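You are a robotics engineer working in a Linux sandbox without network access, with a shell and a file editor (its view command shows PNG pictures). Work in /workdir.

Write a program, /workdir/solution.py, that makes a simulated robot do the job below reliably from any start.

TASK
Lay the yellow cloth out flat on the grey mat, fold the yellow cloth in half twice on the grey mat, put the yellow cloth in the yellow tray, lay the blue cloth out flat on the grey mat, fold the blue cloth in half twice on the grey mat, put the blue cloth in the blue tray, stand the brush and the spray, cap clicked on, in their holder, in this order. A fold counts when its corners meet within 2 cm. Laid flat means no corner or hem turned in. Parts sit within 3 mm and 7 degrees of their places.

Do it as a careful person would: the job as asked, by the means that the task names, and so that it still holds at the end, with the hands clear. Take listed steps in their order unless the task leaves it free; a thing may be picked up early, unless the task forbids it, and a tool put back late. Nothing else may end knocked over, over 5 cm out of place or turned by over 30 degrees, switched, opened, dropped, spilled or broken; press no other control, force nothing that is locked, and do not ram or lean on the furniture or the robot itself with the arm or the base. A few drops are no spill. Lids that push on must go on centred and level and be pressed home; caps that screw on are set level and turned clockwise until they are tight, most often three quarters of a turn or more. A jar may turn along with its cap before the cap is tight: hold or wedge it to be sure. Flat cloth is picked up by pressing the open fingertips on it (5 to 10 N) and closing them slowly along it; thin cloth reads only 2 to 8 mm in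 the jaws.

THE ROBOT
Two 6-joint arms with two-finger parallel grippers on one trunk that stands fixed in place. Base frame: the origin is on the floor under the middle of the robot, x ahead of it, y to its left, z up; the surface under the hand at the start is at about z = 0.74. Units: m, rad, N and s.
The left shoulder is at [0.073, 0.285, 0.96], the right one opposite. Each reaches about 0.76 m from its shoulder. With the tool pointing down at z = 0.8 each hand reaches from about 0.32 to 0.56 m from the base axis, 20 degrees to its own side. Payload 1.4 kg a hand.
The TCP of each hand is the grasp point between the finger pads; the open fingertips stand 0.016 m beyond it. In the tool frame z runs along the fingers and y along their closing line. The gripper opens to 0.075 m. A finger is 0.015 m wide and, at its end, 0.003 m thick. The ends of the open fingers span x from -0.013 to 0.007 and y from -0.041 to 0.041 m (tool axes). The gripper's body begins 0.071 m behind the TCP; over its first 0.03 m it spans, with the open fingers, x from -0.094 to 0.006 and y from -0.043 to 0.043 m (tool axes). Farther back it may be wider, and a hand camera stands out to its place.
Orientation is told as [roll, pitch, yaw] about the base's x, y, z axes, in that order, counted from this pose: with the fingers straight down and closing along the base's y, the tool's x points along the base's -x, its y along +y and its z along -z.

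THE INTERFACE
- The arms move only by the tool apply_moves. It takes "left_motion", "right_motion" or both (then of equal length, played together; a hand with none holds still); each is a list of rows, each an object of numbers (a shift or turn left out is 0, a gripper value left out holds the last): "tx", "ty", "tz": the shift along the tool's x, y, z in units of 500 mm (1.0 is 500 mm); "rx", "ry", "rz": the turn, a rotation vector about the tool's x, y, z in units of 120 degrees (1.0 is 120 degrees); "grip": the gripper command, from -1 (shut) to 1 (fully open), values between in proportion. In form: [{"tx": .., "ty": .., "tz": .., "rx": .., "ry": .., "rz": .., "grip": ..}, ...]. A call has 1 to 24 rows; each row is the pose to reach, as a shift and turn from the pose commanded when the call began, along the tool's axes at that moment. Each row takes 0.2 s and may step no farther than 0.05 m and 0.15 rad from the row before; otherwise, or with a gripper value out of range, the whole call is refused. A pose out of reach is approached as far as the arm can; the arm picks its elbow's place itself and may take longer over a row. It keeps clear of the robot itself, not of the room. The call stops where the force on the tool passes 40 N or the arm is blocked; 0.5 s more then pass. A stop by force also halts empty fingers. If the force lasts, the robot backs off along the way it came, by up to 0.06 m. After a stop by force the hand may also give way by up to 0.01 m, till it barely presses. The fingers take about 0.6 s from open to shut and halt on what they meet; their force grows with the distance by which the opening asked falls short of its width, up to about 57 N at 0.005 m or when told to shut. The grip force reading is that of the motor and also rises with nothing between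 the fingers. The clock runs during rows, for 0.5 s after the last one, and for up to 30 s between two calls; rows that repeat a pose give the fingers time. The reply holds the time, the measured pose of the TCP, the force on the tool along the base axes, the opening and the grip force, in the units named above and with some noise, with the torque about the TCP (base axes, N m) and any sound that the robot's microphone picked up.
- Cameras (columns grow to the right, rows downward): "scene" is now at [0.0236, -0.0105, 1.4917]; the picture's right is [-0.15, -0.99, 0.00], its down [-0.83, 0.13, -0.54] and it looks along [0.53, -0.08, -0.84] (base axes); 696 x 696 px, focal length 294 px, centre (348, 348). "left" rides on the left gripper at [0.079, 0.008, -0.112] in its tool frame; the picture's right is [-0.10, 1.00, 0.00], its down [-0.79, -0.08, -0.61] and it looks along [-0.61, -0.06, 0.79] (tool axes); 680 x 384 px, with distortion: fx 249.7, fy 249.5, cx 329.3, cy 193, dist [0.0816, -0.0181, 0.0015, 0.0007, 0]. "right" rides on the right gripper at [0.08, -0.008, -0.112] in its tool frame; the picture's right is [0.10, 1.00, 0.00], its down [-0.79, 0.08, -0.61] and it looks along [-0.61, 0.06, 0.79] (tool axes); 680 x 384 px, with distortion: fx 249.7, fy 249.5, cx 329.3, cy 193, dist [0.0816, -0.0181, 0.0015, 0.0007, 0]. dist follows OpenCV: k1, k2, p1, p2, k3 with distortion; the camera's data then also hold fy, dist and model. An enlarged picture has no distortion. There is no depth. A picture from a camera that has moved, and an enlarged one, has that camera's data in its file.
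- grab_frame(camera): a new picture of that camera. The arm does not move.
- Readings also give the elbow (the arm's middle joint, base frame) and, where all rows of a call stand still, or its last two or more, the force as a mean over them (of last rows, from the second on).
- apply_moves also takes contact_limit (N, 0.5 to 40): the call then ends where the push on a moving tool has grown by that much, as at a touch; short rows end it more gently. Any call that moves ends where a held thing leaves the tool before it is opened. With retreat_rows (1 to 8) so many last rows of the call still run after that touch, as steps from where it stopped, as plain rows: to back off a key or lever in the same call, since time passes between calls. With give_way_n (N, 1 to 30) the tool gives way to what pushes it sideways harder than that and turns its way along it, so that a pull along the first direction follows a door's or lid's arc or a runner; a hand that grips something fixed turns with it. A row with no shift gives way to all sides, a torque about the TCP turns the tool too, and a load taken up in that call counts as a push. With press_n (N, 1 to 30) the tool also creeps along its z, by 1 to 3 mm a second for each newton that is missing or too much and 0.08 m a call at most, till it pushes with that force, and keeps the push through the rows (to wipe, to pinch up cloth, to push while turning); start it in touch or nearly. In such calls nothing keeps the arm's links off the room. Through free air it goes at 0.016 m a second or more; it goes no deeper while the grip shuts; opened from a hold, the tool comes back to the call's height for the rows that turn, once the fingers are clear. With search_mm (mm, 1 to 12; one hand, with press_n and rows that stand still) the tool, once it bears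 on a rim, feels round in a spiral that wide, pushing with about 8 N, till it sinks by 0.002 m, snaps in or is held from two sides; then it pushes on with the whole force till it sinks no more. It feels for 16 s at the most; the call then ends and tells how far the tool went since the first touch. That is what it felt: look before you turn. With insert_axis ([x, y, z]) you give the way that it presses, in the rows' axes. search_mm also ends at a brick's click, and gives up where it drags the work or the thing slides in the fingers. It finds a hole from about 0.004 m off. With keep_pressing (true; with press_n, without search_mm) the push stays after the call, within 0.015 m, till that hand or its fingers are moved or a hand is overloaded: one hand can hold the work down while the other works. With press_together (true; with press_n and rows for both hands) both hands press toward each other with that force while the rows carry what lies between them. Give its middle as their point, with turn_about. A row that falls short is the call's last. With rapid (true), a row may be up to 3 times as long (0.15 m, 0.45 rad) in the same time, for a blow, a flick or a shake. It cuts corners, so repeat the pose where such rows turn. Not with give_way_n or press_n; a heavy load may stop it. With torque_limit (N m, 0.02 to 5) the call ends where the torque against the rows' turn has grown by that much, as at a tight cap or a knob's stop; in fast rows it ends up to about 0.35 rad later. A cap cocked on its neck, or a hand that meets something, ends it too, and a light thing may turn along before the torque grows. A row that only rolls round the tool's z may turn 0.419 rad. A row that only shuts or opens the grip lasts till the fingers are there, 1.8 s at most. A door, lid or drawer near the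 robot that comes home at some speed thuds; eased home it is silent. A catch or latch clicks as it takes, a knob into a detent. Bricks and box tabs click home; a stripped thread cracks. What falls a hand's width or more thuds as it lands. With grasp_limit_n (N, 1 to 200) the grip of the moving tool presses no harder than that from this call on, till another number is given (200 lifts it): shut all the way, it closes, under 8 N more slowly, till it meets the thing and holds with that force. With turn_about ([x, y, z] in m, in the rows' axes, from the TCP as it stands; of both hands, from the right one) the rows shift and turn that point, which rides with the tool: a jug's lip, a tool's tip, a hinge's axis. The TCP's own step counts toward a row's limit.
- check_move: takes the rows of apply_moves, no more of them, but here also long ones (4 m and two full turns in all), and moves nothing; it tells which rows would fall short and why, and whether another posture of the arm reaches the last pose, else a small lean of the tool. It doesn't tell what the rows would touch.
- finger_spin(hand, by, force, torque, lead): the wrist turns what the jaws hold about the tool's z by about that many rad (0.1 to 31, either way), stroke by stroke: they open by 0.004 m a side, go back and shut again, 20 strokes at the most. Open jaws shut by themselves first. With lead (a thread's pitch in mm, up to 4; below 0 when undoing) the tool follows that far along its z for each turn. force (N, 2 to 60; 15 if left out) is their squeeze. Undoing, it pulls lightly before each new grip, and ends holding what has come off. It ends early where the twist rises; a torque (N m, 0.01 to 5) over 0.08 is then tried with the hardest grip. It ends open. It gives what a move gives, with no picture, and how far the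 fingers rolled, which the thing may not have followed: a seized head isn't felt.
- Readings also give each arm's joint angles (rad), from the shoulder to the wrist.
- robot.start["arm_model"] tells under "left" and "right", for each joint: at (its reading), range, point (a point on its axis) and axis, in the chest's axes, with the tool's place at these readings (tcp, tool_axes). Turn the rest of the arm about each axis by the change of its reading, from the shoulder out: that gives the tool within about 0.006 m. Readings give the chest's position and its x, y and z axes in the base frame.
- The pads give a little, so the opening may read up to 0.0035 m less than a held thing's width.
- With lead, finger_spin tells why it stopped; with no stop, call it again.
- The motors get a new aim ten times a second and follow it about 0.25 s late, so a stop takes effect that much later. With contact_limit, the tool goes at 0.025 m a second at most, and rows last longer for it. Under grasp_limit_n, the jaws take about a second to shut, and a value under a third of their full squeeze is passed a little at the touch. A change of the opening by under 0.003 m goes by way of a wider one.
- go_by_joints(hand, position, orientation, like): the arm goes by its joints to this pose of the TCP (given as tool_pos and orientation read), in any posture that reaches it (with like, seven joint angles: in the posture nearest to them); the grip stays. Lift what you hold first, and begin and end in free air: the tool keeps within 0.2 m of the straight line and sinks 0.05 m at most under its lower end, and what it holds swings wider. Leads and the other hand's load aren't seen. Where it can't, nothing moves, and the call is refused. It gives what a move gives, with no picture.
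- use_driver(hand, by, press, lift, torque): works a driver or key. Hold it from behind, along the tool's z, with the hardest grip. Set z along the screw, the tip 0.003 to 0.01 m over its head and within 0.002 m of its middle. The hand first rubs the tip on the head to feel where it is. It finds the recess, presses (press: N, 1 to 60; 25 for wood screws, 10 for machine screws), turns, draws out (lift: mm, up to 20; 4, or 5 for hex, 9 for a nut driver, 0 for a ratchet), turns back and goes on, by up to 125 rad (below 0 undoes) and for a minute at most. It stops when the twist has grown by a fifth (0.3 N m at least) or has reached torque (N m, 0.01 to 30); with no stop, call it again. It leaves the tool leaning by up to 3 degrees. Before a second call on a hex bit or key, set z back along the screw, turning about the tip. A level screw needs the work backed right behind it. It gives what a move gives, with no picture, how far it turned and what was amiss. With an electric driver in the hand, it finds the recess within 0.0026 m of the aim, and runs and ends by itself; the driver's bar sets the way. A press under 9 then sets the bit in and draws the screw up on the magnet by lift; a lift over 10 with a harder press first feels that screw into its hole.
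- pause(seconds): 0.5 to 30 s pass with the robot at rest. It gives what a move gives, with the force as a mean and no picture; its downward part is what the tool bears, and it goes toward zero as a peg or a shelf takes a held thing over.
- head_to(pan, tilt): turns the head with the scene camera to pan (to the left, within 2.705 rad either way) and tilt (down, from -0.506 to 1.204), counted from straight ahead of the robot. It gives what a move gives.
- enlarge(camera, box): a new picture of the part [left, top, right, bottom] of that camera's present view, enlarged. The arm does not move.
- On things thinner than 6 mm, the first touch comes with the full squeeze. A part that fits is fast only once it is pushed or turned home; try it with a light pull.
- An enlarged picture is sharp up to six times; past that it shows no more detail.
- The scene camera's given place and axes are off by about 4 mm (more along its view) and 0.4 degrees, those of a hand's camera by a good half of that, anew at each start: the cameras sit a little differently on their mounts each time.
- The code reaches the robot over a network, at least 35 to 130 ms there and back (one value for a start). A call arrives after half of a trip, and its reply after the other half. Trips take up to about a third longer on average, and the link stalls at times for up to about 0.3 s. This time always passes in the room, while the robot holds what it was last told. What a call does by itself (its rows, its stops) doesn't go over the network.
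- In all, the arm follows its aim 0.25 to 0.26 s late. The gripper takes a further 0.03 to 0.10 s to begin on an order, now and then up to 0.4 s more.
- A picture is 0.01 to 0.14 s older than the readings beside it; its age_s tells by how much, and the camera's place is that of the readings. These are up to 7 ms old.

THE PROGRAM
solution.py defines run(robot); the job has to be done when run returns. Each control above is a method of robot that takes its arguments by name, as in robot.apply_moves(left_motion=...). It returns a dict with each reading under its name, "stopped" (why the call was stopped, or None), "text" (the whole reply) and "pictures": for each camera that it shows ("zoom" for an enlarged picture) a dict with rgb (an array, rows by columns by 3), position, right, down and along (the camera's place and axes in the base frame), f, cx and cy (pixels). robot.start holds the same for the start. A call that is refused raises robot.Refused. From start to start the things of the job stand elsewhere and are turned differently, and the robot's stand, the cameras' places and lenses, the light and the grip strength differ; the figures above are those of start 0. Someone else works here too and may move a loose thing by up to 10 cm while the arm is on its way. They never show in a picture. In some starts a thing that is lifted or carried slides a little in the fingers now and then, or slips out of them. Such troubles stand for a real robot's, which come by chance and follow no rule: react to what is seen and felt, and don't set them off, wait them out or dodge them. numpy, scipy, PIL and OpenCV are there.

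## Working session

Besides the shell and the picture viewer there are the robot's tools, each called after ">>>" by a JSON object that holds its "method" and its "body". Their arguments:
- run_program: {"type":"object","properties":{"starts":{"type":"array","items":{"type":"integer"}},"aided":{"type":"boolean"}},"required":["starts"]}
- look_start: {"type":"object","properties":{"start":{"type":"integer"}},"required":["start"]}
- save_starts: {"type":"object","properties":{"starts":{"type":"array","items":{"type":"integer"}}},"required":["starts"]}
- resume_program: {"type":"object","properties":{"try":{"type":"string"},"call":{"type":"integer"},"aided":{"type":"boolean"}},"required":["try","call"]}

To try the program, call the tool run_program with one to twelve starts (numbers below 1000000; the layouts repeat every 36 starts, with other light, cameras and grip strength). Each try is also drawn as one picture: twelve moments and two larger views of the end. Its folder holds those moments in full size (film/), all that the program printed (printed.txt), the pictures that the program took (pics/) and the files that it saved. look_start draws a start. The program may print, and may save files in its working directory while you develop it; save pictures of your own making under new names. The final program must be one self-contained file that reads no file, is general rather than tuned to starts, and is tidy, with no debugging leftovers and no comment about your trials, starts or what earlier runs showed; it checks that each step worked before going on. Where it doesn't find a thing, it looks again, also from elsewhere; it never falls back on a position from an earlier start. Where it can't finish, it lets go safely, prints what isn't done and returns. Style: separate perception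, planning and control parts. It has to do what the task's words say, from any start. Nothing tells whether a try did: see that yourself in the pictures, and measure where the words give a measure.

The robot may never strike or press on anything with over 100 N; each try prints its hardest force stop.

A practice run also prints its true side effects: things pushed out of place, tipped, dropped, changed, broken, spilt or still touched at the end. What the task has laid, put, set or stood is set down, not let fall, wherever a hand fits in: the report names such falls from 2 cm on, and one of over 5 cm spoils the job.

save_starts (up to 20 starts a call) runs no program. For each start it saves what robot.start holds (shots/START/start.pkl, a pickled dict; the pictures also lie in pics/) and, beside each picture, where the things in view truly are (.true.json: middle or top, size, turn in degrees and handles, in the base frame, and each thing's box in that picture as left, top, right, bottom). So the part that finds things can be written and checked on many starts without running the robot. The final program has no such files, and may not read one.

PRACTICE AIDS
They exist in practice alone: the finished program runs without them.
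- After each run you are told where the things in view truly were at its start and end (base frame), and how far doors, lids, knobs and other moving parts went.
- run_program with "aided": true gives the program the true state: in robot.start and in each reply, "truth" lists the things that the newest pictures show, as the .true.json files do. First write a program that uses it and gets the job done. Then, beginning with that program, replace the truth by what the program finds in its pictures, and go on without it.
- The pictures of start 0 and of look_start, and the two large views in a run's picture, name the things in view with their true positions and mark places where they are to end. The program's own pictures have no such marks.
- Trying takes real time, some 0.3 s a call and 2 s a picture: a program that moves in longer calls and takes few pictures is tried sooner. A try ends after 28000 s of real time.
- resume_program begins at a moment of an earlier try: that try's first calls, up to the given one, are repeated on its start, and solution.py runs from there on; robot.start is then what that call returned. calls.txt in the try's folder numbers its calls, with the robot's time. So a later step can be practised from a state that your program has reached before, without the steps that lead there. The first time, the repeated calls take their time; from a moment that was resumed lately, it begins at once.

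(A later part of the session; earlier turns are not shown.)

```bash
cd /workdir && ls && wc -l solution.py src/*.py && cat dev/e24.py
```

```text
build.py
cal
dev
kin0.py
pics
runs
shots
solution.py
src
src_bak1
src_bak2
src_bak3
src_bak4
src_bak5
src_bak6
start0
tbl.py
  3041 solution.py
    26 src/00_head.py
   264 src/10_geometry.py
   167 src/20_calib.py
   327 src/30_cloth.py
   234 src/35_items.py
   214 src/40_plan.py
   401 src/45_clothplan.py
   148 src/47_itemplan.py
   290 src/50_control.py
    49 src/60_setup.py
   195 src/70_clothhands.py
   132 src/75_itemhand.py
   288 src/80_clothjob.py
   127 src/85_itemjob.py
    37 src/90_job.py
  5940 total
LIMIT = 520
LANES = {5: ('blue items', None, 0.042), 35: ('blue items', None, 0.056), 18: ('items yellow blue', None, 0.042), 21: ('items yellow blue', None, 0.056),
         32: ('items blue yellow', None, 0.042), 16: ('items yellow blue', None, 0.056), 11: ('items blue yellow', None, 0.056), 28: ('items yellow blue', None, 0.042),
         2: ('items yellow', 'brush', 0.056), 13: ('items yellow', 'spray', 0.042), 27: ('items yellow', 'cap', 0.042), 31: ('items yellow', 'brush', 0.056)}
_LIM = [LIMIT]
def DEV_HOOK(job):
    t = job.hands.motion.reply['time_s']; L = _LIM[0]
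    if job.state == LOOSE and t > L - 110 and job.cloth.area > 0.058 and job.last[:4] != 'fold': job.state = FLAT; DBG('FORCED flat')
    if t > L - 40 * (job.state == LOOSE): raise Failed('time')
    PHOTOS['keep'] = {LOOSE: (), FLAT: (), HALVED: ('closed', 'down'), QUARTERED: ()}[job.state]
def KNOCK(job, kind):
    body, = job.find(kind); H = job.hand
    plan = plan_transfer(job.room, body, Seat(body.foot.copy(), 0.0, 0.03)); held = H.take(body, plan)
    if held:
        p = H.pose(); H.move(p.moved(0.015 * UP), Pose(p.p + [-0.02, 0, 0.015], p.R @ rot([0, 0.75, 0])), speed=0.1); H.motion.grip({ITEM_HAND: 0.06}); H.motion.call('pause', seconds=1.0)
    H.park([ITEM_HAND], 0.07); DBG('KNOCKED', kind.name, NOW(H.motion))
def run(robot):
    global DOUBLE_OPENING
    try:
        no = int(_os.getcwd().split('start')[-1].split('_')[0]); order, knock, DOUBLE_OPENING = LANES[no]
        m, c, room = RESUMED(robot); DBG(LANES[no]); PHOTOS['after'] = True
        jobs = {cc: ClothJob(m, c, room, cc, s) for cc, s in (('yellow', 1), ('blue', -1))}
        for j in jobs.values(): j.find_tray()
        items = ItemJob(m, c, room); items.ATTEMPTS = 3
        for what in order.split():
            _LIM[0] = LIMIT - 150 * (what != 'items' and order.endswith('items'))
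            try:
                if what == 'items':
                    if knock: KNOCK(items, {k.name: k for k in (BRUSH, SPRAY, CAP)}[knock])
                    for step in (lambda: items.stand_in_holder(BRUSH), items.put_cap_on, lambda: items.stand_in_holder(SPRAY)):
                        try: step(); DBG('STEP OK', NOW(m))
                        except Failed as e: DBG('FAILED', e)
                elif m.reply['time_s'] < LIMIT - 130:
                    items.look(); jobs[what].do(); DBG('DONE', what, NOW(m))
            except Failed as e: DBG('FAILED', e)
            except Exception:
                import traceback; DBG(traceback.format_exc()); Hands(m, c, room).stand_down()
    except Exception:
        import traceback; DBG(traceback.format_exc())
```

>>> {"method": "run_program", "body": {"starts": [5,35,18,21,32,16,11,28,2,13,27,31], "aided": true}}

```text
start 5: the program ran to its end; ended at 439 s after 305 calls; force stops 2, the hardest at 40 N; side effects: none; picture: runs/049_start5/film.png
truly, at the start (base frame, m): yellow cloth middle [0.307, 0.305, 0.754]; grey mat top [0.383, 0.01, 0.74], turned -90.0 degrees; yellow tray top [0.523, 0.282, 0.744], turned -90.0 degrees; blue cloth middle [0.35, -0.291, 0.752]; blue tray top [0.523, -0.262, 0.744], turned -90.0 degrees; screen spray middle [0.231, -0.522, 0.786], turned 78.0 degrees; dust brush middle [0.297, -0.468, 0.787], turned 169.0 degrees; spray cap middle [0.254, -0.343, 0.754], turned -115.0 degrees; parcel box right front ear middle [0.247, -0.701, 0.741], turned to -0.0 degrees (shut 90.0, open 0.0); parcel box inner wall middle [0.368, -0.648, 0.741], turned to -0.0 degrees (shut 90.0, open 0.0); mended phone middle [0.418, -0.565, 0.748], turned -174.0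 degrees; parcel box wall top middle [0.368, -0.675, 0.741], turned to -0.0 degrees (shut 90.0, open 0.0); parcel box front wall middle [0.368, -0.703, 0.741], turned to -0.0 degrees (shut 90.0, open 0.0); parcel box right side middle [0.247, -0.793, 0.741], turned to 0.0 degrees (shut 90.0, open 0.0); yellow tray middle [0.523, 0.282, 0.75], turned -90.0 degrees; parcel box middle [0.368, -0.793, 0.741], turned -180.0 degrees
truly, at the end (base frame, m): yellow cloth middle [0.307, 0.305, 0.754]; grey mat top [0.383, 0.01, 0.74], turned -90.0 degrees; yellow tray top [0.523, 0.282, 0.744], turned -90.0 degrees; blue cloth middle [0.381, -0.019, 0.751]; blue tray top [0.514, -0.26, 0.744], turned -93.0 degrees; screen spray middle [0.38, -0.429, 0.79], turned 92.0 degrees; dust brush middle [0.427, -0.43, 0.791], turned 169.0 degrees; spray cap middle [0.38, -0.429, 0.827], turned -108.0 degrees; yellow tray middle [0.523, 0.282, 0.75], turned -90.0 degrees; blue tray middle [0.514, -0.26, 0.75], turned -93.0 degrees
truly, parts that move: parcel box right front ear turns from 90 (shut) to 0 (open) degrees: -0 at the start, -0 to -0 on the way, -0 at the end; parcel box inner wall turns from 90 (shut) to 0 (open) degrees: -0 at the start, -0 to -0 on the way, -0 at the end; parcel box wall top turns from 90 (shut) to 0 (open) degrees: -0 at the start, -0 to -0 on the way, -0 at the end; parcel box front wall turns from 90 (shut) to 0 (open) degrees: -0 at the start, -0 to -0 on the way, -0 at the end; parcel box right side turns from 90 (shut) to 0 (open) degrees: 0 at the start, 0 to 0 on the way, 0 at the end; parcel box left front ear turns from 90 (shut) to 0 (open) degrees: -0 at the start, -0 to -0 on the way, -0 at the end; parcel box left side turns from 90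 (shut) to 0 (open) degrees: 0 at the start, 0 to 0 on the way, 0 at the end

start 35: the program ran to its end; ended at 410 s after 289 calls; force stops 0; side effects: none; picture: runs/049_start35/film.png
truly, at the start (base frame, m): yellow cloth middle [0.366, 0.385, 0.753]; grey mat top [0.433, 0.11, 0.74], turned -90.0 degrees; yellow tray top [0.573, 0.382, 0.744], turned -90.0 degrees; blue cloth middle [0.369, -0.186, 0.754]; blue tray top [0.573, -0.162, 0.744], turned -90.0 degrees; screen spray middle [0.336, -0.431, 0.786], turned -112.0 degrees; dust brush middle [0.26, -0.215, 0.787], turned 71.0 degrees; spray cap middle [0.258, -0.374, 0.754], turned 170.0 degrees; blue tray middle [0.573, -0.162, 0.75], turned -90.0 degrees; yellow tray middle [0.573, 0.382, 0.75], turned -90.0 degrees; mended phone middle [0.468, -0.465, 0.748], turned -174.0 degrees
truly, at the end (base frame, m): yellow cloth middle [0.366, 0.385, 0.753]; grey mat top [0.433, 0.11, 0.74], turned -90.0 degrees; yellow tray top [0.573, 0.382, 0.744], turned -90.0 degrees; blue cloth middle [0.426, 0.064, 0.744]; blue tray top [0.573, -0.162, 0.744], turned -90.0 degrees; screen spray middle [0.429, -0.33, 0.79], turned -108.0 degrees; dust brush middle [0.477, -0.331, 0.791], turned 95.0 degrees; spray cap middle [0.429, -0.33, 0.827], turned 134.0 degrees; mended phone middle [0.468, -0.465, 0.748], turned -174.0 degrees
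truly, parts that move: parcel box inner wall turns from 90 (shut) to 0 (open) degrees: -0 at the start, -0 to -0 on the way, -0 at the end; parcel box wall top turns from 90 (shut) to 0 (open) degrees: -0 at the start, -0 to -0 on the way, -0 at the end; parcel box front wall turns from 90 (shut) to 0 (open) degrees: -0 at the start, -0 to -0 on the way, -0 at the end; parcel box left front ear turns from 90 (shut) to 0 (open) degrees: -0 at the start, -0 to -0 on the way, -0 at the end; parcel box right front ear turns from 90 (shut) to 0 (open) degrees: -0 at the start, -0 to -0 on the way, -0 at the end; parcel box left side turns from 90 (shut) to 0 (open) degrees: 0 at the start, 0 to 0 on the way, 0 at the end; parcel box right side turns from 90 (shut) to 0 (open) degrees: 0 at the start, 0 to 0 on the way, 0 at the end

start 18: the program ran to its end; ended at 507 s after 345 calls; force stops 0; side effects: none; picture: runs/049_start18/film.png
truly, at the start (base frame, m): yellow cloth middle [0.354, 0.324, 0.754]; grey mat top [0.433, 0.06, 0.74], turned -90.0 degrees; yellow tray top [0.573, 0.332, 0.744], turned -90.0 degrees; blue cloth middle [0.4, -0.241, 0.752]; blue tray top [0.573, -0.212, 0.744], turned -90.0 degrees; screen spray middle [0.338, -0.423, 0.786], turned -16.0 degrees; dust brush middle [0.292, -0.349, 0.787], turned 158.0 degrees; spray cap middle [0.269, -0.402, 0.754], turned 160.0 degrees; blue tray middle [0.573, -0.212, 0.75], turned -90.0 degrees; mended phone middle [0.468, -0.515, 0.748], turned -174.0 degrees
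truly, at the end (base frame, m): yellow cloth middle [0.411, 0.126, 0.749]; grey mat top [0.433, 0.06, 0.74], turned -90.0 degrees; yellow tray top [0.573, 0.332, 0.744], turned -90.0 degrees; blue cloth middle [0.401, -0.241, 0.751]; blue tray top [0.573, -0.212, 0.744], turned -90.0 degrees; screen spray middle [0.43, -0.38, 0.79], turned -4.0 degrees; dust brush middle [0.478, -0.381, 0.791], turned 160.0 degrees; spray cap middle [0.264, -0.379, 0.754], turned 89.0 degrees
truly, parts that move: parcel box inner wall turns from 90 (shut) to 0 (open) degrees: -0 at the start, -0 to -0 on the way, -0 at the end; parcel box wall top turns from 90 (shut) to 0 (open) degrees: -0 at the start, -0 to -0 on the way, -0 at the end; parcel box right front ear turns from 90 (shut) to 0 (open) degrees: -0 at the start, -0 to -0 on the way, -0 at the end; parcel box front wall turns from 90 (shut) to 0 (open) degrees: -0 at the start, -0 to -0 on the way, -0 at the end; parcel box left front ear turns from 90 (shut) to 0 (open) degrees: -0 at the start, -0 to -0 on the way, -0 at the end; parcel box right side turns from 90 (shut) to 0 (open) degrees: 0 at the start, 0 to 0 on the way, 0 at the end; parcel box left side turns from 90 (shut) to 0 (open) degrees: 0 at the start, 0 to 0 on the way, 0 at the end

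start 21: the program ran to its end; ended at 480 s after 337 calls; force stops 0; side effects: none; picture: runs/049_start21/film.png
truly, at the start (base frame, m): yellow cloth middle [0.362, 0.428, 0.755]; grey mat top [0.433, 0.11, 0.74], turned -90.0 degrees; yellow tray top [0.573, 0.382, 0.744], turned -90.0 degrees; blue cloth middle [0.334, -0.16, 0.753]; blue tray top [0.573, -0.162, 0.744], turned -90.0 degrees; screen spray middle [0.304, -0.408, 0.786], turned 77.0 degrees; dust brush middle [0.32, -0.254, 0.787], turned -80.0 degrees; spray cap middle [0.268, -0.342, 0.754], turned 71.0 degrees; blue tray middle [0.573, -0.162, 0.75], turned -90.0 degrees; mended phone middle [0.468, -0.465, 0.748], turned -174.0 degrees; parcel box inner wall middle [0.418, -0.548, 0.741], turned to -0.0 degrees (shut 90.0, open 0.0); parcel box wall top middle [0.418, -0.575, 0.741], turned to -0.0 degrees (shut 90.0, open 0.0); yellow tray middle [0.573, 0.382, 0.75], turned -90.0 degrees
truly, at the end (base frame, m): yellow cloth middle [0.459, 0.082, 0.747]; grey mat top [0.433, 0.11, 0.74], turned -90.0 degrees; yellow tray top [0.573, 0.382, 0.744], turned -90.0 degrees; blue cloth middle [0.334, -0.16, 0.753]; blue tray top [0.573, -0.162, 0.744], turned -90.0 degrees; screen spray middle [0.429, -0.329, 0.79], turned 114.0 degrees; dust brush middle [0.477, -0.33, 0.791], turned -94.0 degrees; spray cap middle [0.429, -0.329, 0.827], turned 78.0 degrees; mended phone middle [0.468, -0.465, 0.748], turned -174.0 degrees
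truly, parts that move: parcel box inner wall turns from 90 (shut) to 0 (open) degrees: -0 at the start, -0 to -0 on the way, -0 at the end; parcel box wall top turns from 90 (shut) to 0 (open) degrees: -0 at the start, -0 to -0 on the way, -0 at the end; parcel box right front ear turns from 90 (shut) to 0 (open) degrees: -0 at the start, -0 to -0 on the way, -0 at the end; parcel box front wall turns from 90 (shut) to 0 (open) degrees: -0 at the start, -0 to -0 on the way, -0 at the end; parcel box left front ear turns from 90 (shut) to 0 (open) degrees: -0 at the start, -0 to -0 on the way, -0 at the end; parcel box right side turns from 90 (shut) to 0 (open) degrees: 0 at the start, 0 to 0 on the way, 0 at the end; parcel box left side turns from 90 (shut) to 0 (open) degrees: 0 at the start, 0 to 0 on the way, 0 at the end

start 32: the program ran to its end; ended at 533 s after 355 calls; force stops 0; side effects: none; picture: runs/049_start32/film.png
truly, at the start (base frame, m): yellow cloth middle [0.34, 0.223, 0.754]; grey mat top [0.433, 0.01, 0.74], turned -90.0 degrees; yellow tray top [0.573, 0.282, 0.744], turned -90.0 degrees; blue cloth middle [0.356, -0.299, 0.756]; blue tray top [0.573, -0.262, 0.744], turned -90.0 degrees; screen spray middle [0.278, -0.471, 0.786], turned -101.0 degrees; dust brush middle [0.353, -0.389, 0.787], turned -68.0 degrees; spray cap middle [0.279, -0.333, 0.754], turned -87.0 degrees; parcel box right front ear middle [0.297, -0.701, 0.741], turned to -0.0 degrees (shut 90.0, open 0.0); parcel box inner wall middle [0.418, -0.648, 0.741], turned to -0.0 degrees (shut 90.0, open 0.0); mended phone middle [0.468, -0.565, 0.748], turned -174.0 degrees; parcel box wall top middle [0.418, -0.675, 0.741], turned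 to -0.0 degrees (shut 90.0, open 0.0); parcel box front wall middle [0.418, -0.703, 0.741], turned to -0.0 degrees (shut 90.0, open 0.0); parcel box right side middle [0.297, -0.793, 0.741], turned to 0.0 degrees (shut 90.0, open 0.0); parcel box middle [0.418, -0.793, 0.741], turned -180.0 degrees; parcel box left front ear middle [0.539, -0.701, 0.741], turned to -0.0 degrees (shut 90.0, open 0.0)
truly, at the end (base frame, m): yellow cloth middle [0.34, 0.223, 0.754]; grey mat top [0.433, 0.01, 0.74], turned -90.0 degrees; yellow tray top [0.573, 0.282, 0.744], turned -90.0 degrees; blue cloth middle [0.447, -0.025, 0.749]; blue tray top [0.573, -0.262, 0.744], turned -90.0 degrees; screen spray middle [0.43, -0.429, 0.79], turned -31.0 degrees; dust brush middle [0.477, -0.43, 0.791], turned -68.0 degrees; spray cap middle [0.43, -0.429, 0.827], turned -13.0 degrees
truly, parts that move: parcel box right front ear turns from 90 (shut) to 0 (open) degrees: -0 at the start, -0 to -0 on the way, -0 at the end; parcel box inner wall turns from 90 (shut) to 0 (open) degrees: -0 at the start, -0 to -0 on the way, -0 at the end; parcel box wall top turns from 90 (shut) to 0 (open) degrees: -0 at the start, -0 to -0 on the way, -0 at the end; parcel box front wall turns from 90 (shut) to 0 (open) degrees: -0 at the start, -0 to -0 on the way, -0 at the end; parcel box right side turns from 90 (shut) to 0 (open) degrees: 0 at the start, 0 to 0 on the way, 0 at the end; parcel box left front ear turns from 90 (shut) to 0 (open) degrees: -0 at the start, -0 to -0 on the way, -0 at the end; parcel box left side turns from 90 (shut) to 0 (open) degrees: 0 at the start, 0 to 0 on the way, 0 at the end

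start 16: the program ran to its end; ended at 488 s after 329 calls; force stops 0; side effects: none; picture: runs/049_start16/film.png
truly, at the start (base frame, m): yellow cloth middle [0.402, 0.423, 0.753]; grey mat top [0.483, 0.11, 0.74], turned -90.0 degrees; yellow tray top [0.623, 0.382, 0.744], turned -90.0 degrees; blue cloth middle [0.405, -0.171, 0.757]; blue tray top [0.623, -0.162, 0.744], turned -90.0 degrees; screen spray middle [0.34, -0.292, 0.786], turned 80.0 degrees; dust brush middle [0.614, -0.431, 0.787], turned 140.0 degrees; spray cap middle [0.327, -0.354, 0.754], turned 39.0 degrees; parcel box right front ear middle [0.347, -0.601, 0.741], turned to -0.0 degrees (shut 90.0, open 0.0); parcel box inner wall middle [0.468, -0.548, 0.741], turned to -0.0 degrees (shut 90.0, open 0.0); parcel box wall top middle [0.468, -0.575, 0.741], turned to -0.0 degrees (shut 90.0, open 0.0); parcel box right side middle [0.347, -0.693, 0.741], turned to 0.0 degrees (shut 90.0, open 0.0); parcel box front wall middle [0.468, -0.603, 0.741], turned to -0.0 degrees (shut 90.0, open 0.0); mended phone middle [0.518, -0.465, 0.748], turned -174.0 degrees; parcel box middle [0.468, -0.693, 0.741], turned -180.0 degrees; parcel box right back ear middle [0.348, -0.784, 0.741], turned to 0.0 degrees (shut 90.0, open 0.0)
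truly, at the end (base frame, m): yellow cloth middle [0.447, 0.087, 0.748]; grey mat top [0.483, 0.11, 0.74], turned -90.0 degrees; yellow tray top [0.623, 0.382, 0.744], turned -90.0 degrees; blue cloth middle [0.405, -0.171, 0.757]; blue tray top [0.623, -0.162, 0.744], turned -90.0 degrees; screen spray middle [0.479, -0.331, 0.79], turned 75.0 degrees; dust brush middle [0.528, -0.33, 0.791], turned 150.0 degrees; spray cap middle [0.479, -0.331, 0.827], turned 28.0 degrees
truly, parts that move: parcel box right front ear turns from 90 (shut) to 0 (open) degrees: -0 at the start, -0 to -0 on the way, -0 at the end; parcel box inner wall turns from 90 (shut) to 0 (open) degrees: -0 at the start, -0 to -0 on the way, -0 at the end; parcel box wall top turns from 90 (shut) to 0 (open) degrees: -0 at the start, -0 to -0 on the way, -0 at the end; parcel box right side turns from 90 (shut) to 0 (open) degrees: 0 at the start, 0 to 0 on the way, 0 at the end; parcel box front wall turns from 90 (shut) to 0 (open) degrees: -0 at the start, -0 to -0 on the way, -0 at the end; parcel box right back ear turns from 90 (shut) to 0 (open) degrees: 0 at the start, 0 to 0 on the way, 0 at the end; parcel box left front ear turns from 90 (shut) to 0 (open) degrees: -0 at the start, -0 to -0 on the way, -0 at the end; parcel box left side turns from 90 (shut) to 0 (open) degrees: 0 at the start, 0 to 0 on the way, 0 at the end

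start 11: the program ran to its end; ended at 500 s after 331 calls; force stops 0; side effects: none; picture: runs/049_start11/film.png
truly, at the start (base frame, m): yellow cloth middle [0.358, 0.431, 0.753]; grey mat top [0.433, 0.11, 0.74], turned -90.0 degrees; yellow tray top [0.573, 0.382, 0.744], turned -90.0 degrees; blue cloth middle [0.344, -0.177, 0.753]; blue tray top [0.573, -0.162, 0.744], turned -90.0 degrees; screen spray middle [0.352, -0.371, 0.786], turned 140.0 degrees; dust brush middle [0.293, -0.205, 0.787], turned 115.0 degrees; spray cap middle [0.338, -0.309, 0.754], turned -1.0 degrees; parcel box right front ear middle [0.297, -0.601, 0.741], turned to -0.0 degrees (shut 90.0, open 0.0); parcel box inner wall middle [0.418, -0.548, 0.741], turned to -0.0 degrees (shut 90.0, open 0.0); parcel box wall top middle [0.418, -0.575, 0.741], turned to -0.0 degrees (shut 90.0, open 0.0); mended phone middle [0.468, -0.465, 0.748], turned -174.0 degrees; parcel box front wall middle [0.418, -0.603, 0.741], turned to -0.0 degrees (shut 90.0, open 0.0); parcel box right side middle [0.297, -0.693, 0.741], turned to 0.0 degrees (shut 90.0, open 0.0); parcel box middle [0.418, -0.693, 0.741], turned -180.0 degrees; parcel box left front ear middle [0.539, -0.601, 0.741], turned to -0.0 degrees (shut 90.0, open 0.0)
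truly, at the end (base frame, m): yellow cloth middle [0.46, 0.17, 0.752]; grey mat top [0.433, 0.11, 0.74], turned -90.0 degrees; yellow tray top [0.573, 0.382, 0.744], turned -90.0 degrees; blue cloth middle [0.573, -0.168, 0.748]; blue tray top [0.573, -0.162, 0.744], turned -90.0 degrees; screen spray middle [0.407, -0.379, 0.756], turned 58.0 degrees; dust brush middle [0.476, -0.33, 0.791], turned 124.0 degrees; spray cap middle [0.327, -0.385, 0.752], turned 81.0 degrees; mended phone middle [0.468, -0.465, 0.748], turned -174.0 degrees
truly, parts that move: parcel box right front ear turns from 90 (shut) to 0 (open) degrees: -0 at the start, -0 to -0 on the way, -0 at the end; parcel box inner wall turns from 90 (shut) to 0 (open) degrees: -0 at the start, -0 to -0 on the way, -0 at the end; parcel box wall top turns from 90 (shut) to 0 (open) degrees: -0 at the start, -0 to -0 on the way, -0 at the end; parcel box front wall turns from 90 (shut) to 0 (open) degrees: -0 at the start, -0 to -0 on the way, -0 at the end; parcel box right side turns from 90 (shut) to 0 (open) degrees: 0 at the start, 0 to 0 on the way, 0 at the end; parcel box left front ear turns from 90 (shut) to 0 (open) degrees: -0 at the start, -0 to -0 on the way, -0 at the end; parcel box left side turns from 90 (shut) to 0 (open) degrees: 0 at the start, 0 to 0 on the way, 0 at the end

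start 28: the program ran to its end; ended at 509 s after 363 calls; force stops 0; side effects: none; picture: runs/049_start28/film.png
truly, at the start (base frame, m): yellow cloth middle [0.342, 0.416, 0.755]; grey mat top [0.433, 0.11, 0.74], turned -90.0 degrees; yellow tray top [0.573, 0.382, 0.744], turned -90.0 degrees; blue cloth middle [0.37, -0.199, 0.756]; blue tray top [0.573, -0.162, 0.744], turned -90.0 degrees; screen spray middle [0.311, -0.298, 0.786], turned -110.0 degrees; dust brush middle [0.296, -0.386, 0.787], turned 180.0 degrees; spray cap middle [0.317, -0.214, 0.754], turned 37.0 degrees; parcel box right front ear middle [0.297, -0.601, 0.741], turned to -0.0 degrees (shut 90.0, open 0.0); parcel box inner wall middle [0.418, -0.548, 0.741], turned to -0.0 degrees (shut 90.0, open 0.0); parcel box wall top middle [0.418, -0.575, 0.741], turned to -0.0 degrees (shut 90.0, open 0.0); mended phone middle [0.468, -0.465, 0.748], turned -174.0 degrees; parcel box front wall middle [0.418, -0.603, 0.741], turned to -0.0 degrees (shut 90.0, open 0.0); parcel box right side middle [0.297, -0.693, 0.741], turned to 0.0 degrees (shut 90.0, open 0.0); parcel box middle [0.418, -0.693, 0.741], turned -180.0 degrees; parcel box left front ear middle [0.539, -0.601, 0.741], turned to -0.0 degrees (shut 90.0, open 0.0)
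truly, at the end (base frame, m): yellow cloth middle [0.443, 0.097, 0.743]; grey mat top [0.433, 0.11, 0.74], turned -90.0 degrees; yellow tray top [0.573, 0.382, 0.744], turned -90.0 degrees; blue cloth middle [0.371, -0.2, 0.753]; blue tray top [0.573, -0.162, 0.744], turned -90.0 degrees; screen spray middle [0.428, -0.33, 0.79], turned -113.0 degrees; dust brush middle [0.477, -0.331, 0.791], turned -147.0 degrees; spray cap middle [0.428, -0.33, 0.827], turned 33.0 degrees; mended phone middle [0.468, -0.465, 0.748], turned -174.0 degrees
truly, parts that move: parcel box right front ear turns from 90 (shut) to 0 (open) degrees: -0 at the start, -0 to -0 on the way, -0 at the end; parcel box inner wall turns from 90 (shut) to 0 (open) degrees: -0 at the start, -0 to -0 on the way, -0 at the end; parcel box wall top turns from 90 (shut) to 0 (open) degrees: -0 at the start, -0 to -0 on the way, -0 at the end; parcel box front wall turns from 90 (shut) to 0 (open) degrees: -0 at the start, -0 to -0 on the way, -0 at the end; parcel box right side turns from 90 (shut) to 0 (open) degrees: 0 at the start, 0 to 0 on the way, 0 at the end; parcel box left front ear turns from 90 (shut) to 0 (open) degrees: -0 at the start, -0 to -0 on the way, -0 at the end; parcel box left side turns from 90 (shut) to 0 (open) degrees: 0 at the start, 0 to 0 on the way, 0 at the end

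start 2: the program ran to its end; ended at 487 s after 310 calls; force stops 0; side effects: none; picture: runs/049_start2/film.png
truly, at the start (base frame, m): yellow cloth middle [0.459, 0.367, 0.754]; grey mat top [0.533, 0.11, 0.74], turned -90.0 degrees; yellow tray top [0.673, 0.382, 0.744], turned -90.0 degrees; blue cloth middle [0.456, -0.201, 0.755]; blue tray top [0.673, -0.162, 0.744], turned -90.0 degrees; screen spray middle [0.468, -0.334, 0.786], turned -16.0 degrees; dust brush middle [0.409, -0.401, 0.787], turned -177.0 degrees; spray cap middle [0.392, -0.275, 0.754], turned 106.0 degrees; blue tray middle [0.673, -0.162, 0.75], turned -90.0 degrees
truly, at the end (base frame, m): yellow cloth middle [0.435, 0.161, 0.745]; grey mat top [0.533, 0.11, 0.74], turned -90.0 degrees; yellow tray top [0.673, 0.382, 0.744], turned -90.0 degrees; blue cloth middle [0.45, -0.197, 0.752]; blue tray top [0.673, -0.162, 0.744], turned -90.0 degrees; screen spray middle [0.528, -0.331, 0.79], turned -14.0 degrees; dust brush middle [0.408, -0.409, 0.752], turned -109.0 degrees; spray cap middle [0.528, -0.331, 0.827], turned 142.0 degrees
truly, parts that move: parcel box inner wall turns from 90 (shut) to 0 (open) degrees: -0 at the start, -0 to -0 on the way, -0 at the end; parcel box right front ear turns from 90 (shut) to 0 (open) degrees: -0 at the start, -0 to -0 on the way, -0 at the end; parcel box wall top turns from 90 (shut) to 0 (open) degrees: -0 at the start, -0 to -0 on the way, -0 at the end; parcel box front wall turns from 90 (shut) to 0 (open) degrees: -0 at the start, -0 to -0 on the way, -0 at the end; parcel box right side turns from 90 (shut) to 0 (open) degrees: 0 at the start, 0 to 0 on the way, 0 at the end; parcel box left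 front ear turns from 90 (shut) to 0 (open) degrees: -0 at the start, -0 to -0 on the way, -0 at the end

start 13: the program ran to its end; ended at 494 s after 347 calls; force stops 0; side effects: none; picture: runs/049_start13/film.png
truly, at the start (base frame, m): yellow cloth middle [0.448, 0.404, 0.755]; grey mat top [0.533, 0.11, 0.74], turned -90.0 degrees; yellow tray top [0.673, 0.382, 0.744], turned -90.0 degrees; blue cloth middle [0.5, -0.191, 0.752]; blue tray top [0.673, -0.162, 0.744], turned -90.0 degrees; screen spray middle [0.402, -0.389, 0.786], turned 169.0 degrees; dust brush middle [0.43, -0.274, 0.787], turned -73.0 degrees; spray cap middle [0.403, -0.223, 0.754], turned 161.0 degrees; parcel box right front ear middle [0.397, -0.601, 0.741], turned to -0.0 degrees (shut 90.0, open 0.0); parcel box inner wall middle [0.518, -0.548, 0.741], turned to -0.0 degrees (shut 90.0, open 0.0); parcel box right side middle [0.397, -0.693, 0.741], turned to 0.0 degrees (shut 90.0, open 0.0); parcel box wall top middle [0.518, -0.575, 0.741], turned to -0.0 degrees (shut 90.0, open 0.0); parcel box front wall middle [0.518, -0.603, 0.741], turned to -0.0 degrees (shut 90.0, open 0.0); mended phone middle [0.568, -0.465, 0.748], turned -174.0 degrees; parcel box middle [0.518, -0.693, 0.741], turned -180.0 degrees; parcel box right back ear middle [0.398, -0.784, 0.741], turned to 0.0 degrees (shut 90.0, open 0.0)
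truly, at the end (base frame, m): yellow cloth middle [0.581, 0.112, 0.747]; grey mat top [0.533, 0.11, 0.74], turned -90.0 degrees; yellow tray top [0.673, 0.382, 0.744], turned -90.0 degrees; blue cloth middle [0.5, -0.192, 0.751]; blue tray top [0.673, -0.162, 0.744], turned -90.0 degrees; screen spray middle [0.407, -0.4, 0.756], turned -107.0 degrees; dust brush middle [0.578, -0.33, 0.791], turned -80.0 degrees; spray cap middle [0.428, -0.104, 0.754], turned 175.0 degrees
truly, parts that move: parcel box right front ear turns from 90 (shut) to 0 (open) degrees: -0 at the start, -0 to -0 on the way, -0 at the end; parcel box inner wall turns from 90 (shut) to 0 (open) degrees: -0 at the start, -0 to -0 on the way, -0 at the end; parcel box right side turns from 90 (shut) to 0 (open) degrees: 0 at the start, 0 to 0 on the way, 0 at the end; parcel box wall top turns from 90 (shut) to 0 (open) degrees: -0 at the start, -0 to -0 on the way, -0 at the end; parcel box front wall turns from 90 (shut) to 0 (open) degrees: -0 at the start, -0 to -0 on the way, -0 at the end; parcel box right back ear turns from 90 (shut) to 0 (open) degrees: 0 at the start, 0 to 0 on the way, 0 at the end; parcel box left front ear turns from 90 (shut) to 0 (open) degrees: -0 at the start, -0 to -0 on the way, -0 at the end; parcel box left side turns from 90 (shut) to 0 (open) degrees: 0 at the start, 0 to 0 on the way, 0 at the end

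start 27: the program ran to its end; ended at 484 s after 400 calls; force stops 0; side effects: none; picture: runs/049_start27/film.png
truly, at the start (base frame, m): yellow cloth middle [0.452, 0.345, 0.757]; grey mat top [0.533, 0.11, 0.74], turned -90.0 degrees; yellow tray top [0.673, 0.382, 0.744], turned -90.0 degrees; blue cloth middle [0.448, -0.173, 0.752]; blue tray top [0.673, -0.162, 0.744], turned -90.0 degrees; screen spray middle [0.525, -0.374, 0.786], turned 171.0 degrees; dust brush middle [0.43, -0.332, 0.787], turned 100.0 degrees; spray cap middle [0.386, -0.426, 0.754], turned 109.0 degrees; parcel box right front ear middle [0.397, -0.601, 0.741], turned to -0.0 degrees (shut 90.0, open 0.0); parcel box right side middle [0.397, -0.693, 0.741], turned to 0.0 degrees (shut 90.0, open 0.0); parcel box inner wall middle [0.518, -0.548, 0.741], turned to -0.0 degrees (shut 90.0, open 0.0); parcel box wall top middle [0.518, -0.575, 0.741], turned to -0.0 degrees (shut 90.0, open 0.0); parcel box front wall middle [0.518, -0.603, 0.741], turned to -0.0 degrees (shut 90.0, open 0.0); mended phone middle [0.568, -0.465, 0.748], turned -174.0 degrees; parcel box right back ear middle [0.398, -0.784, 0.741], turned to 0.0 degrees (shut 90.0, open 0.0); parcel box middle [0.518, -0.693, 0.741], turned -180.0 degrees
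truly, at the end (base frame, m): yellow cloth middle [0.514, 0.034, 0.742]; grey mat top [0.533, 0.11, 0.74], turned -90.0 degrees; yellow tray top [0.673, 0.382, 0.744], turned -90.0 degrees; blue cloth middle [0.451, -0.179, 0.752]; blue tray top [0.673, -0.162, 0.744], turned -90.0 degrees; screen spray middle [0.529, -0.33, 0.79], turned 144.0 degrees; dust brush middle [0.576, -0.33, 0.791], turned 102.0 degrees; spray cap middle [0.395, -0.436, 0.754], turned 118.0 degrees
truly, parts that move: parcel box right front ear turns from 90 (shut) to 0 (open) degrees: -0 at the start, -0 to -0 on the way, -0 at the end; parcel box right side turns from 90 (shut) to 0 (open) degrees: 0 at the start, 0 to 0 on the way, 0 at the end; parcel box inner wall turns from 90 (shut) to 0 (open) degrees: -0 at the start, -0 to -0 on the way, -0 at the end; parcel box wall top turns from 90 (shut) to 0 (open) degrees: -0 at the start, -0 to -0 on the way, -0 at the end; parcel box front wall turns from 90 (shut) to 0 (open) degrees: -0 at the start, -0 to -0 on the way, -0 at the end; parcel box right back ear turns from 90 (shut) to 0 (open) degrees: 0 at the start, 0 to 0 on the way, 0 at the end; parcel box left front ear turns from 90 (shut) to 0 (open) degrees: -0 at the start, -0 to -0 on the way, -0 at the end; parcel box left side turns from 90 (shut) to 0 (open) degrees: 0 at the start, 0 to 0 on the way, 0 at the end

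start 31: the program ran to its end; ended at 509 s after 354 calls; force stops 0; side effects: none; picture: runs/049_start31/film.png
truly, at the start (base frame, m): yellow cloth middle [0.403, 0.427, 0.752]; grey mat top [0.483, 0.16, 0.74], turned -90.0 degrees; yellow tray top [0.623, 0.432, 0.744], turned -90.0 degrees; blue cloth middle [0.409, -0.154, 0.756]; blue tray top [0.623, -0.112, 0.744], turned -90.0 degrees; screen spray middle [0.39, -0.304, 0.786], turned 123.0 degrees; dust brush middle [0.332, -0.339, 0.787], turned -149.0 degrees; spray cap middle [0.379, -0.418, 0.754], turned -40.0 degrees; blue tray middle [0.623, -0.112, 0.75], turned -90.0 degrees; mended phone middle [0.518, -0.415, 0.748], turned -174.0 degrees
truly, at the end (base frame, m): yellow cloth middle [0.531, 0.162, 0.751]; grey mat top [0.483, 0.16, 0.74], turned -90.0 degrees; yellow tray top [0.623, 0.432, 0.744], turned -90.0 degrees; blue cloth middle [0.412, -0.152, 0.754]; blue tray top [0.623, -0.112, 0.744], turned -90.0 degrees; screen spray middle [0.48, -0.28, 0.79], turned 109.0 degrees; dust brush middle [0.527, -0.28, 0.791], turned 173.0 degrees; spray cap middle [0.48, -0.28, 0.827], turned -52.0 degrees; mended phone middle [0.518, -0.415, 0.748], turned -174.0 degrees
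truly, parts that move: parcel box right front ear turns from 90 (shut) to 0 (open) degrees: -0 at the start, -0 to -0 on the way, -0 at the end; parcel box inner wall turns from 90 (shut) to 0 (open) degrees: -0 at the start, -0 to -0 on the way, -0 at the end; parcel box wall top turns from 90 (shut) to 0 (open) degrees: -0 at the start, -0 to -0 on the way, -0 at the end; parcel box front wall turns from 90 (shut) to 0 (open) degrees: -0 at the start, -0 to -0 on the way, -0 at the end; parcel box right side turns from 90 (shut) to 0 (open) degrees: 0 at the start, 0 to 0 on the way, 0 at the end; parcel box left front ear turns from 90 (shut) to 0 (open) degrees: -0 at the start, -0 to -0 on the way, -0 at the end
```

```bash
cd /workdir && for n in 5 35 18 21 32 16; do echo "=== $n"; grep -nE "STEP OK|FAILED|DONE|KNOCKED|Traceback|Error|FORCED" runs/049_start$n/log.txt | cut -c1-200; done; for n in 11 28 2 13 27 31; do echo "=== $n"; grep -nE "STEP OK|FAILED|DONE|KNOCKED|Traceback|Error|FORCED" runs/049_start$n/log.txt | cut -c1-200; done
```

```text
=== 5
115:FAILED time
129:STEP OK [#242 t=363.1 real=1357]
151:STEP OK [#277 t=410.5 real=1447]
167:STEP OK [#305 t=439.0 real=1502]
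=== 35
85:FORCED flat
105:FAILED time
119:STEP OK [#239 t=359.0 real=1104]
138:STEP OK [#265 t=386.0 real=1162]
151:STEP OK [#289 t=409.8 real=1216]
=== 18
20:STEP OK [#62 t=71.8 real=150]
37:FAILED the cap is not clicked on the spray
52:STEP OK [#133 t=170.2 real=358]
145:FORCED flat
166:FAILED time
=== 21
19:STEP OK [#61 t=70.8 real=146]
36:STEP OK [#87 t=98.8 real=211]
49:STEP OK [#110 t=121.1 real=265]
171:FAILED time
=== 32
22:STEP OK [#64 t=78.7 real=163]
41:STEP OK [#92 t=110.3 real=242]
56:STEP OK [#117 t=138.3 real=302]
161:FORCED flat
182:FAILED time
=== 16
20:STEP OK [#63 t=77.4 real=156]
37:STEP OK [#87 t=104.4 real=216]
53:STEP OK [#114 t=135.6 real=280]
162:FAILED time
=== 11
22:STEP OK [#64 t=74.3 real=163]
54:FAILED the cap is not clicked on the spray
56:FAILED the hand has no way to the spray
106:DONE blue [#216 t=319.1 real=881]
165:FAILED time
=== 28
19:STEP OK [#62 t=73.3 real=144]
71:FAILED the cap is not clicked on the spray
84:STEP OK [#166 t=184.1 real=390]
193:FAILED time
=== 2
11:KNOCKED brush [#52 t=64.7 real=113]
34:FAILED the brush does not stand in the holder
60:STEP OK [#136 t=171.9 real=367]
74:STEP OK [#162 t=201.8 real=427]
137:FORCED flat
160:FAILED time
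=== 13
11:KNOCKED spray [#50 t=64.2 real=116]
25:STEP OK [#76 t=90.9 real=176]
48:FAILED the cap is not clicked on the spray
71:FAILED the spray does not stand in the holder
161:FAILED time
=== 27
11:KNOCKED cap [#50 t=66.7 real=122]
38:STEP OK [#97 t=111.4 real=229]
137:FAILED the cap is not clicked on the spray
153:STEP OK [#275 t=283.0 real=596]
208:FORCED flat
218:FAILED time
=== 31
11:KNOCKED brush [#48 t=59.7 real=113]
39:STEP OK [#105 t=135.6 real=269]
58:STEP OK [#133 t=165.6 real=335]
72:STEP OK [#159 t=191.8 real=390]
139:FORCED flat
170:FAILED time
```

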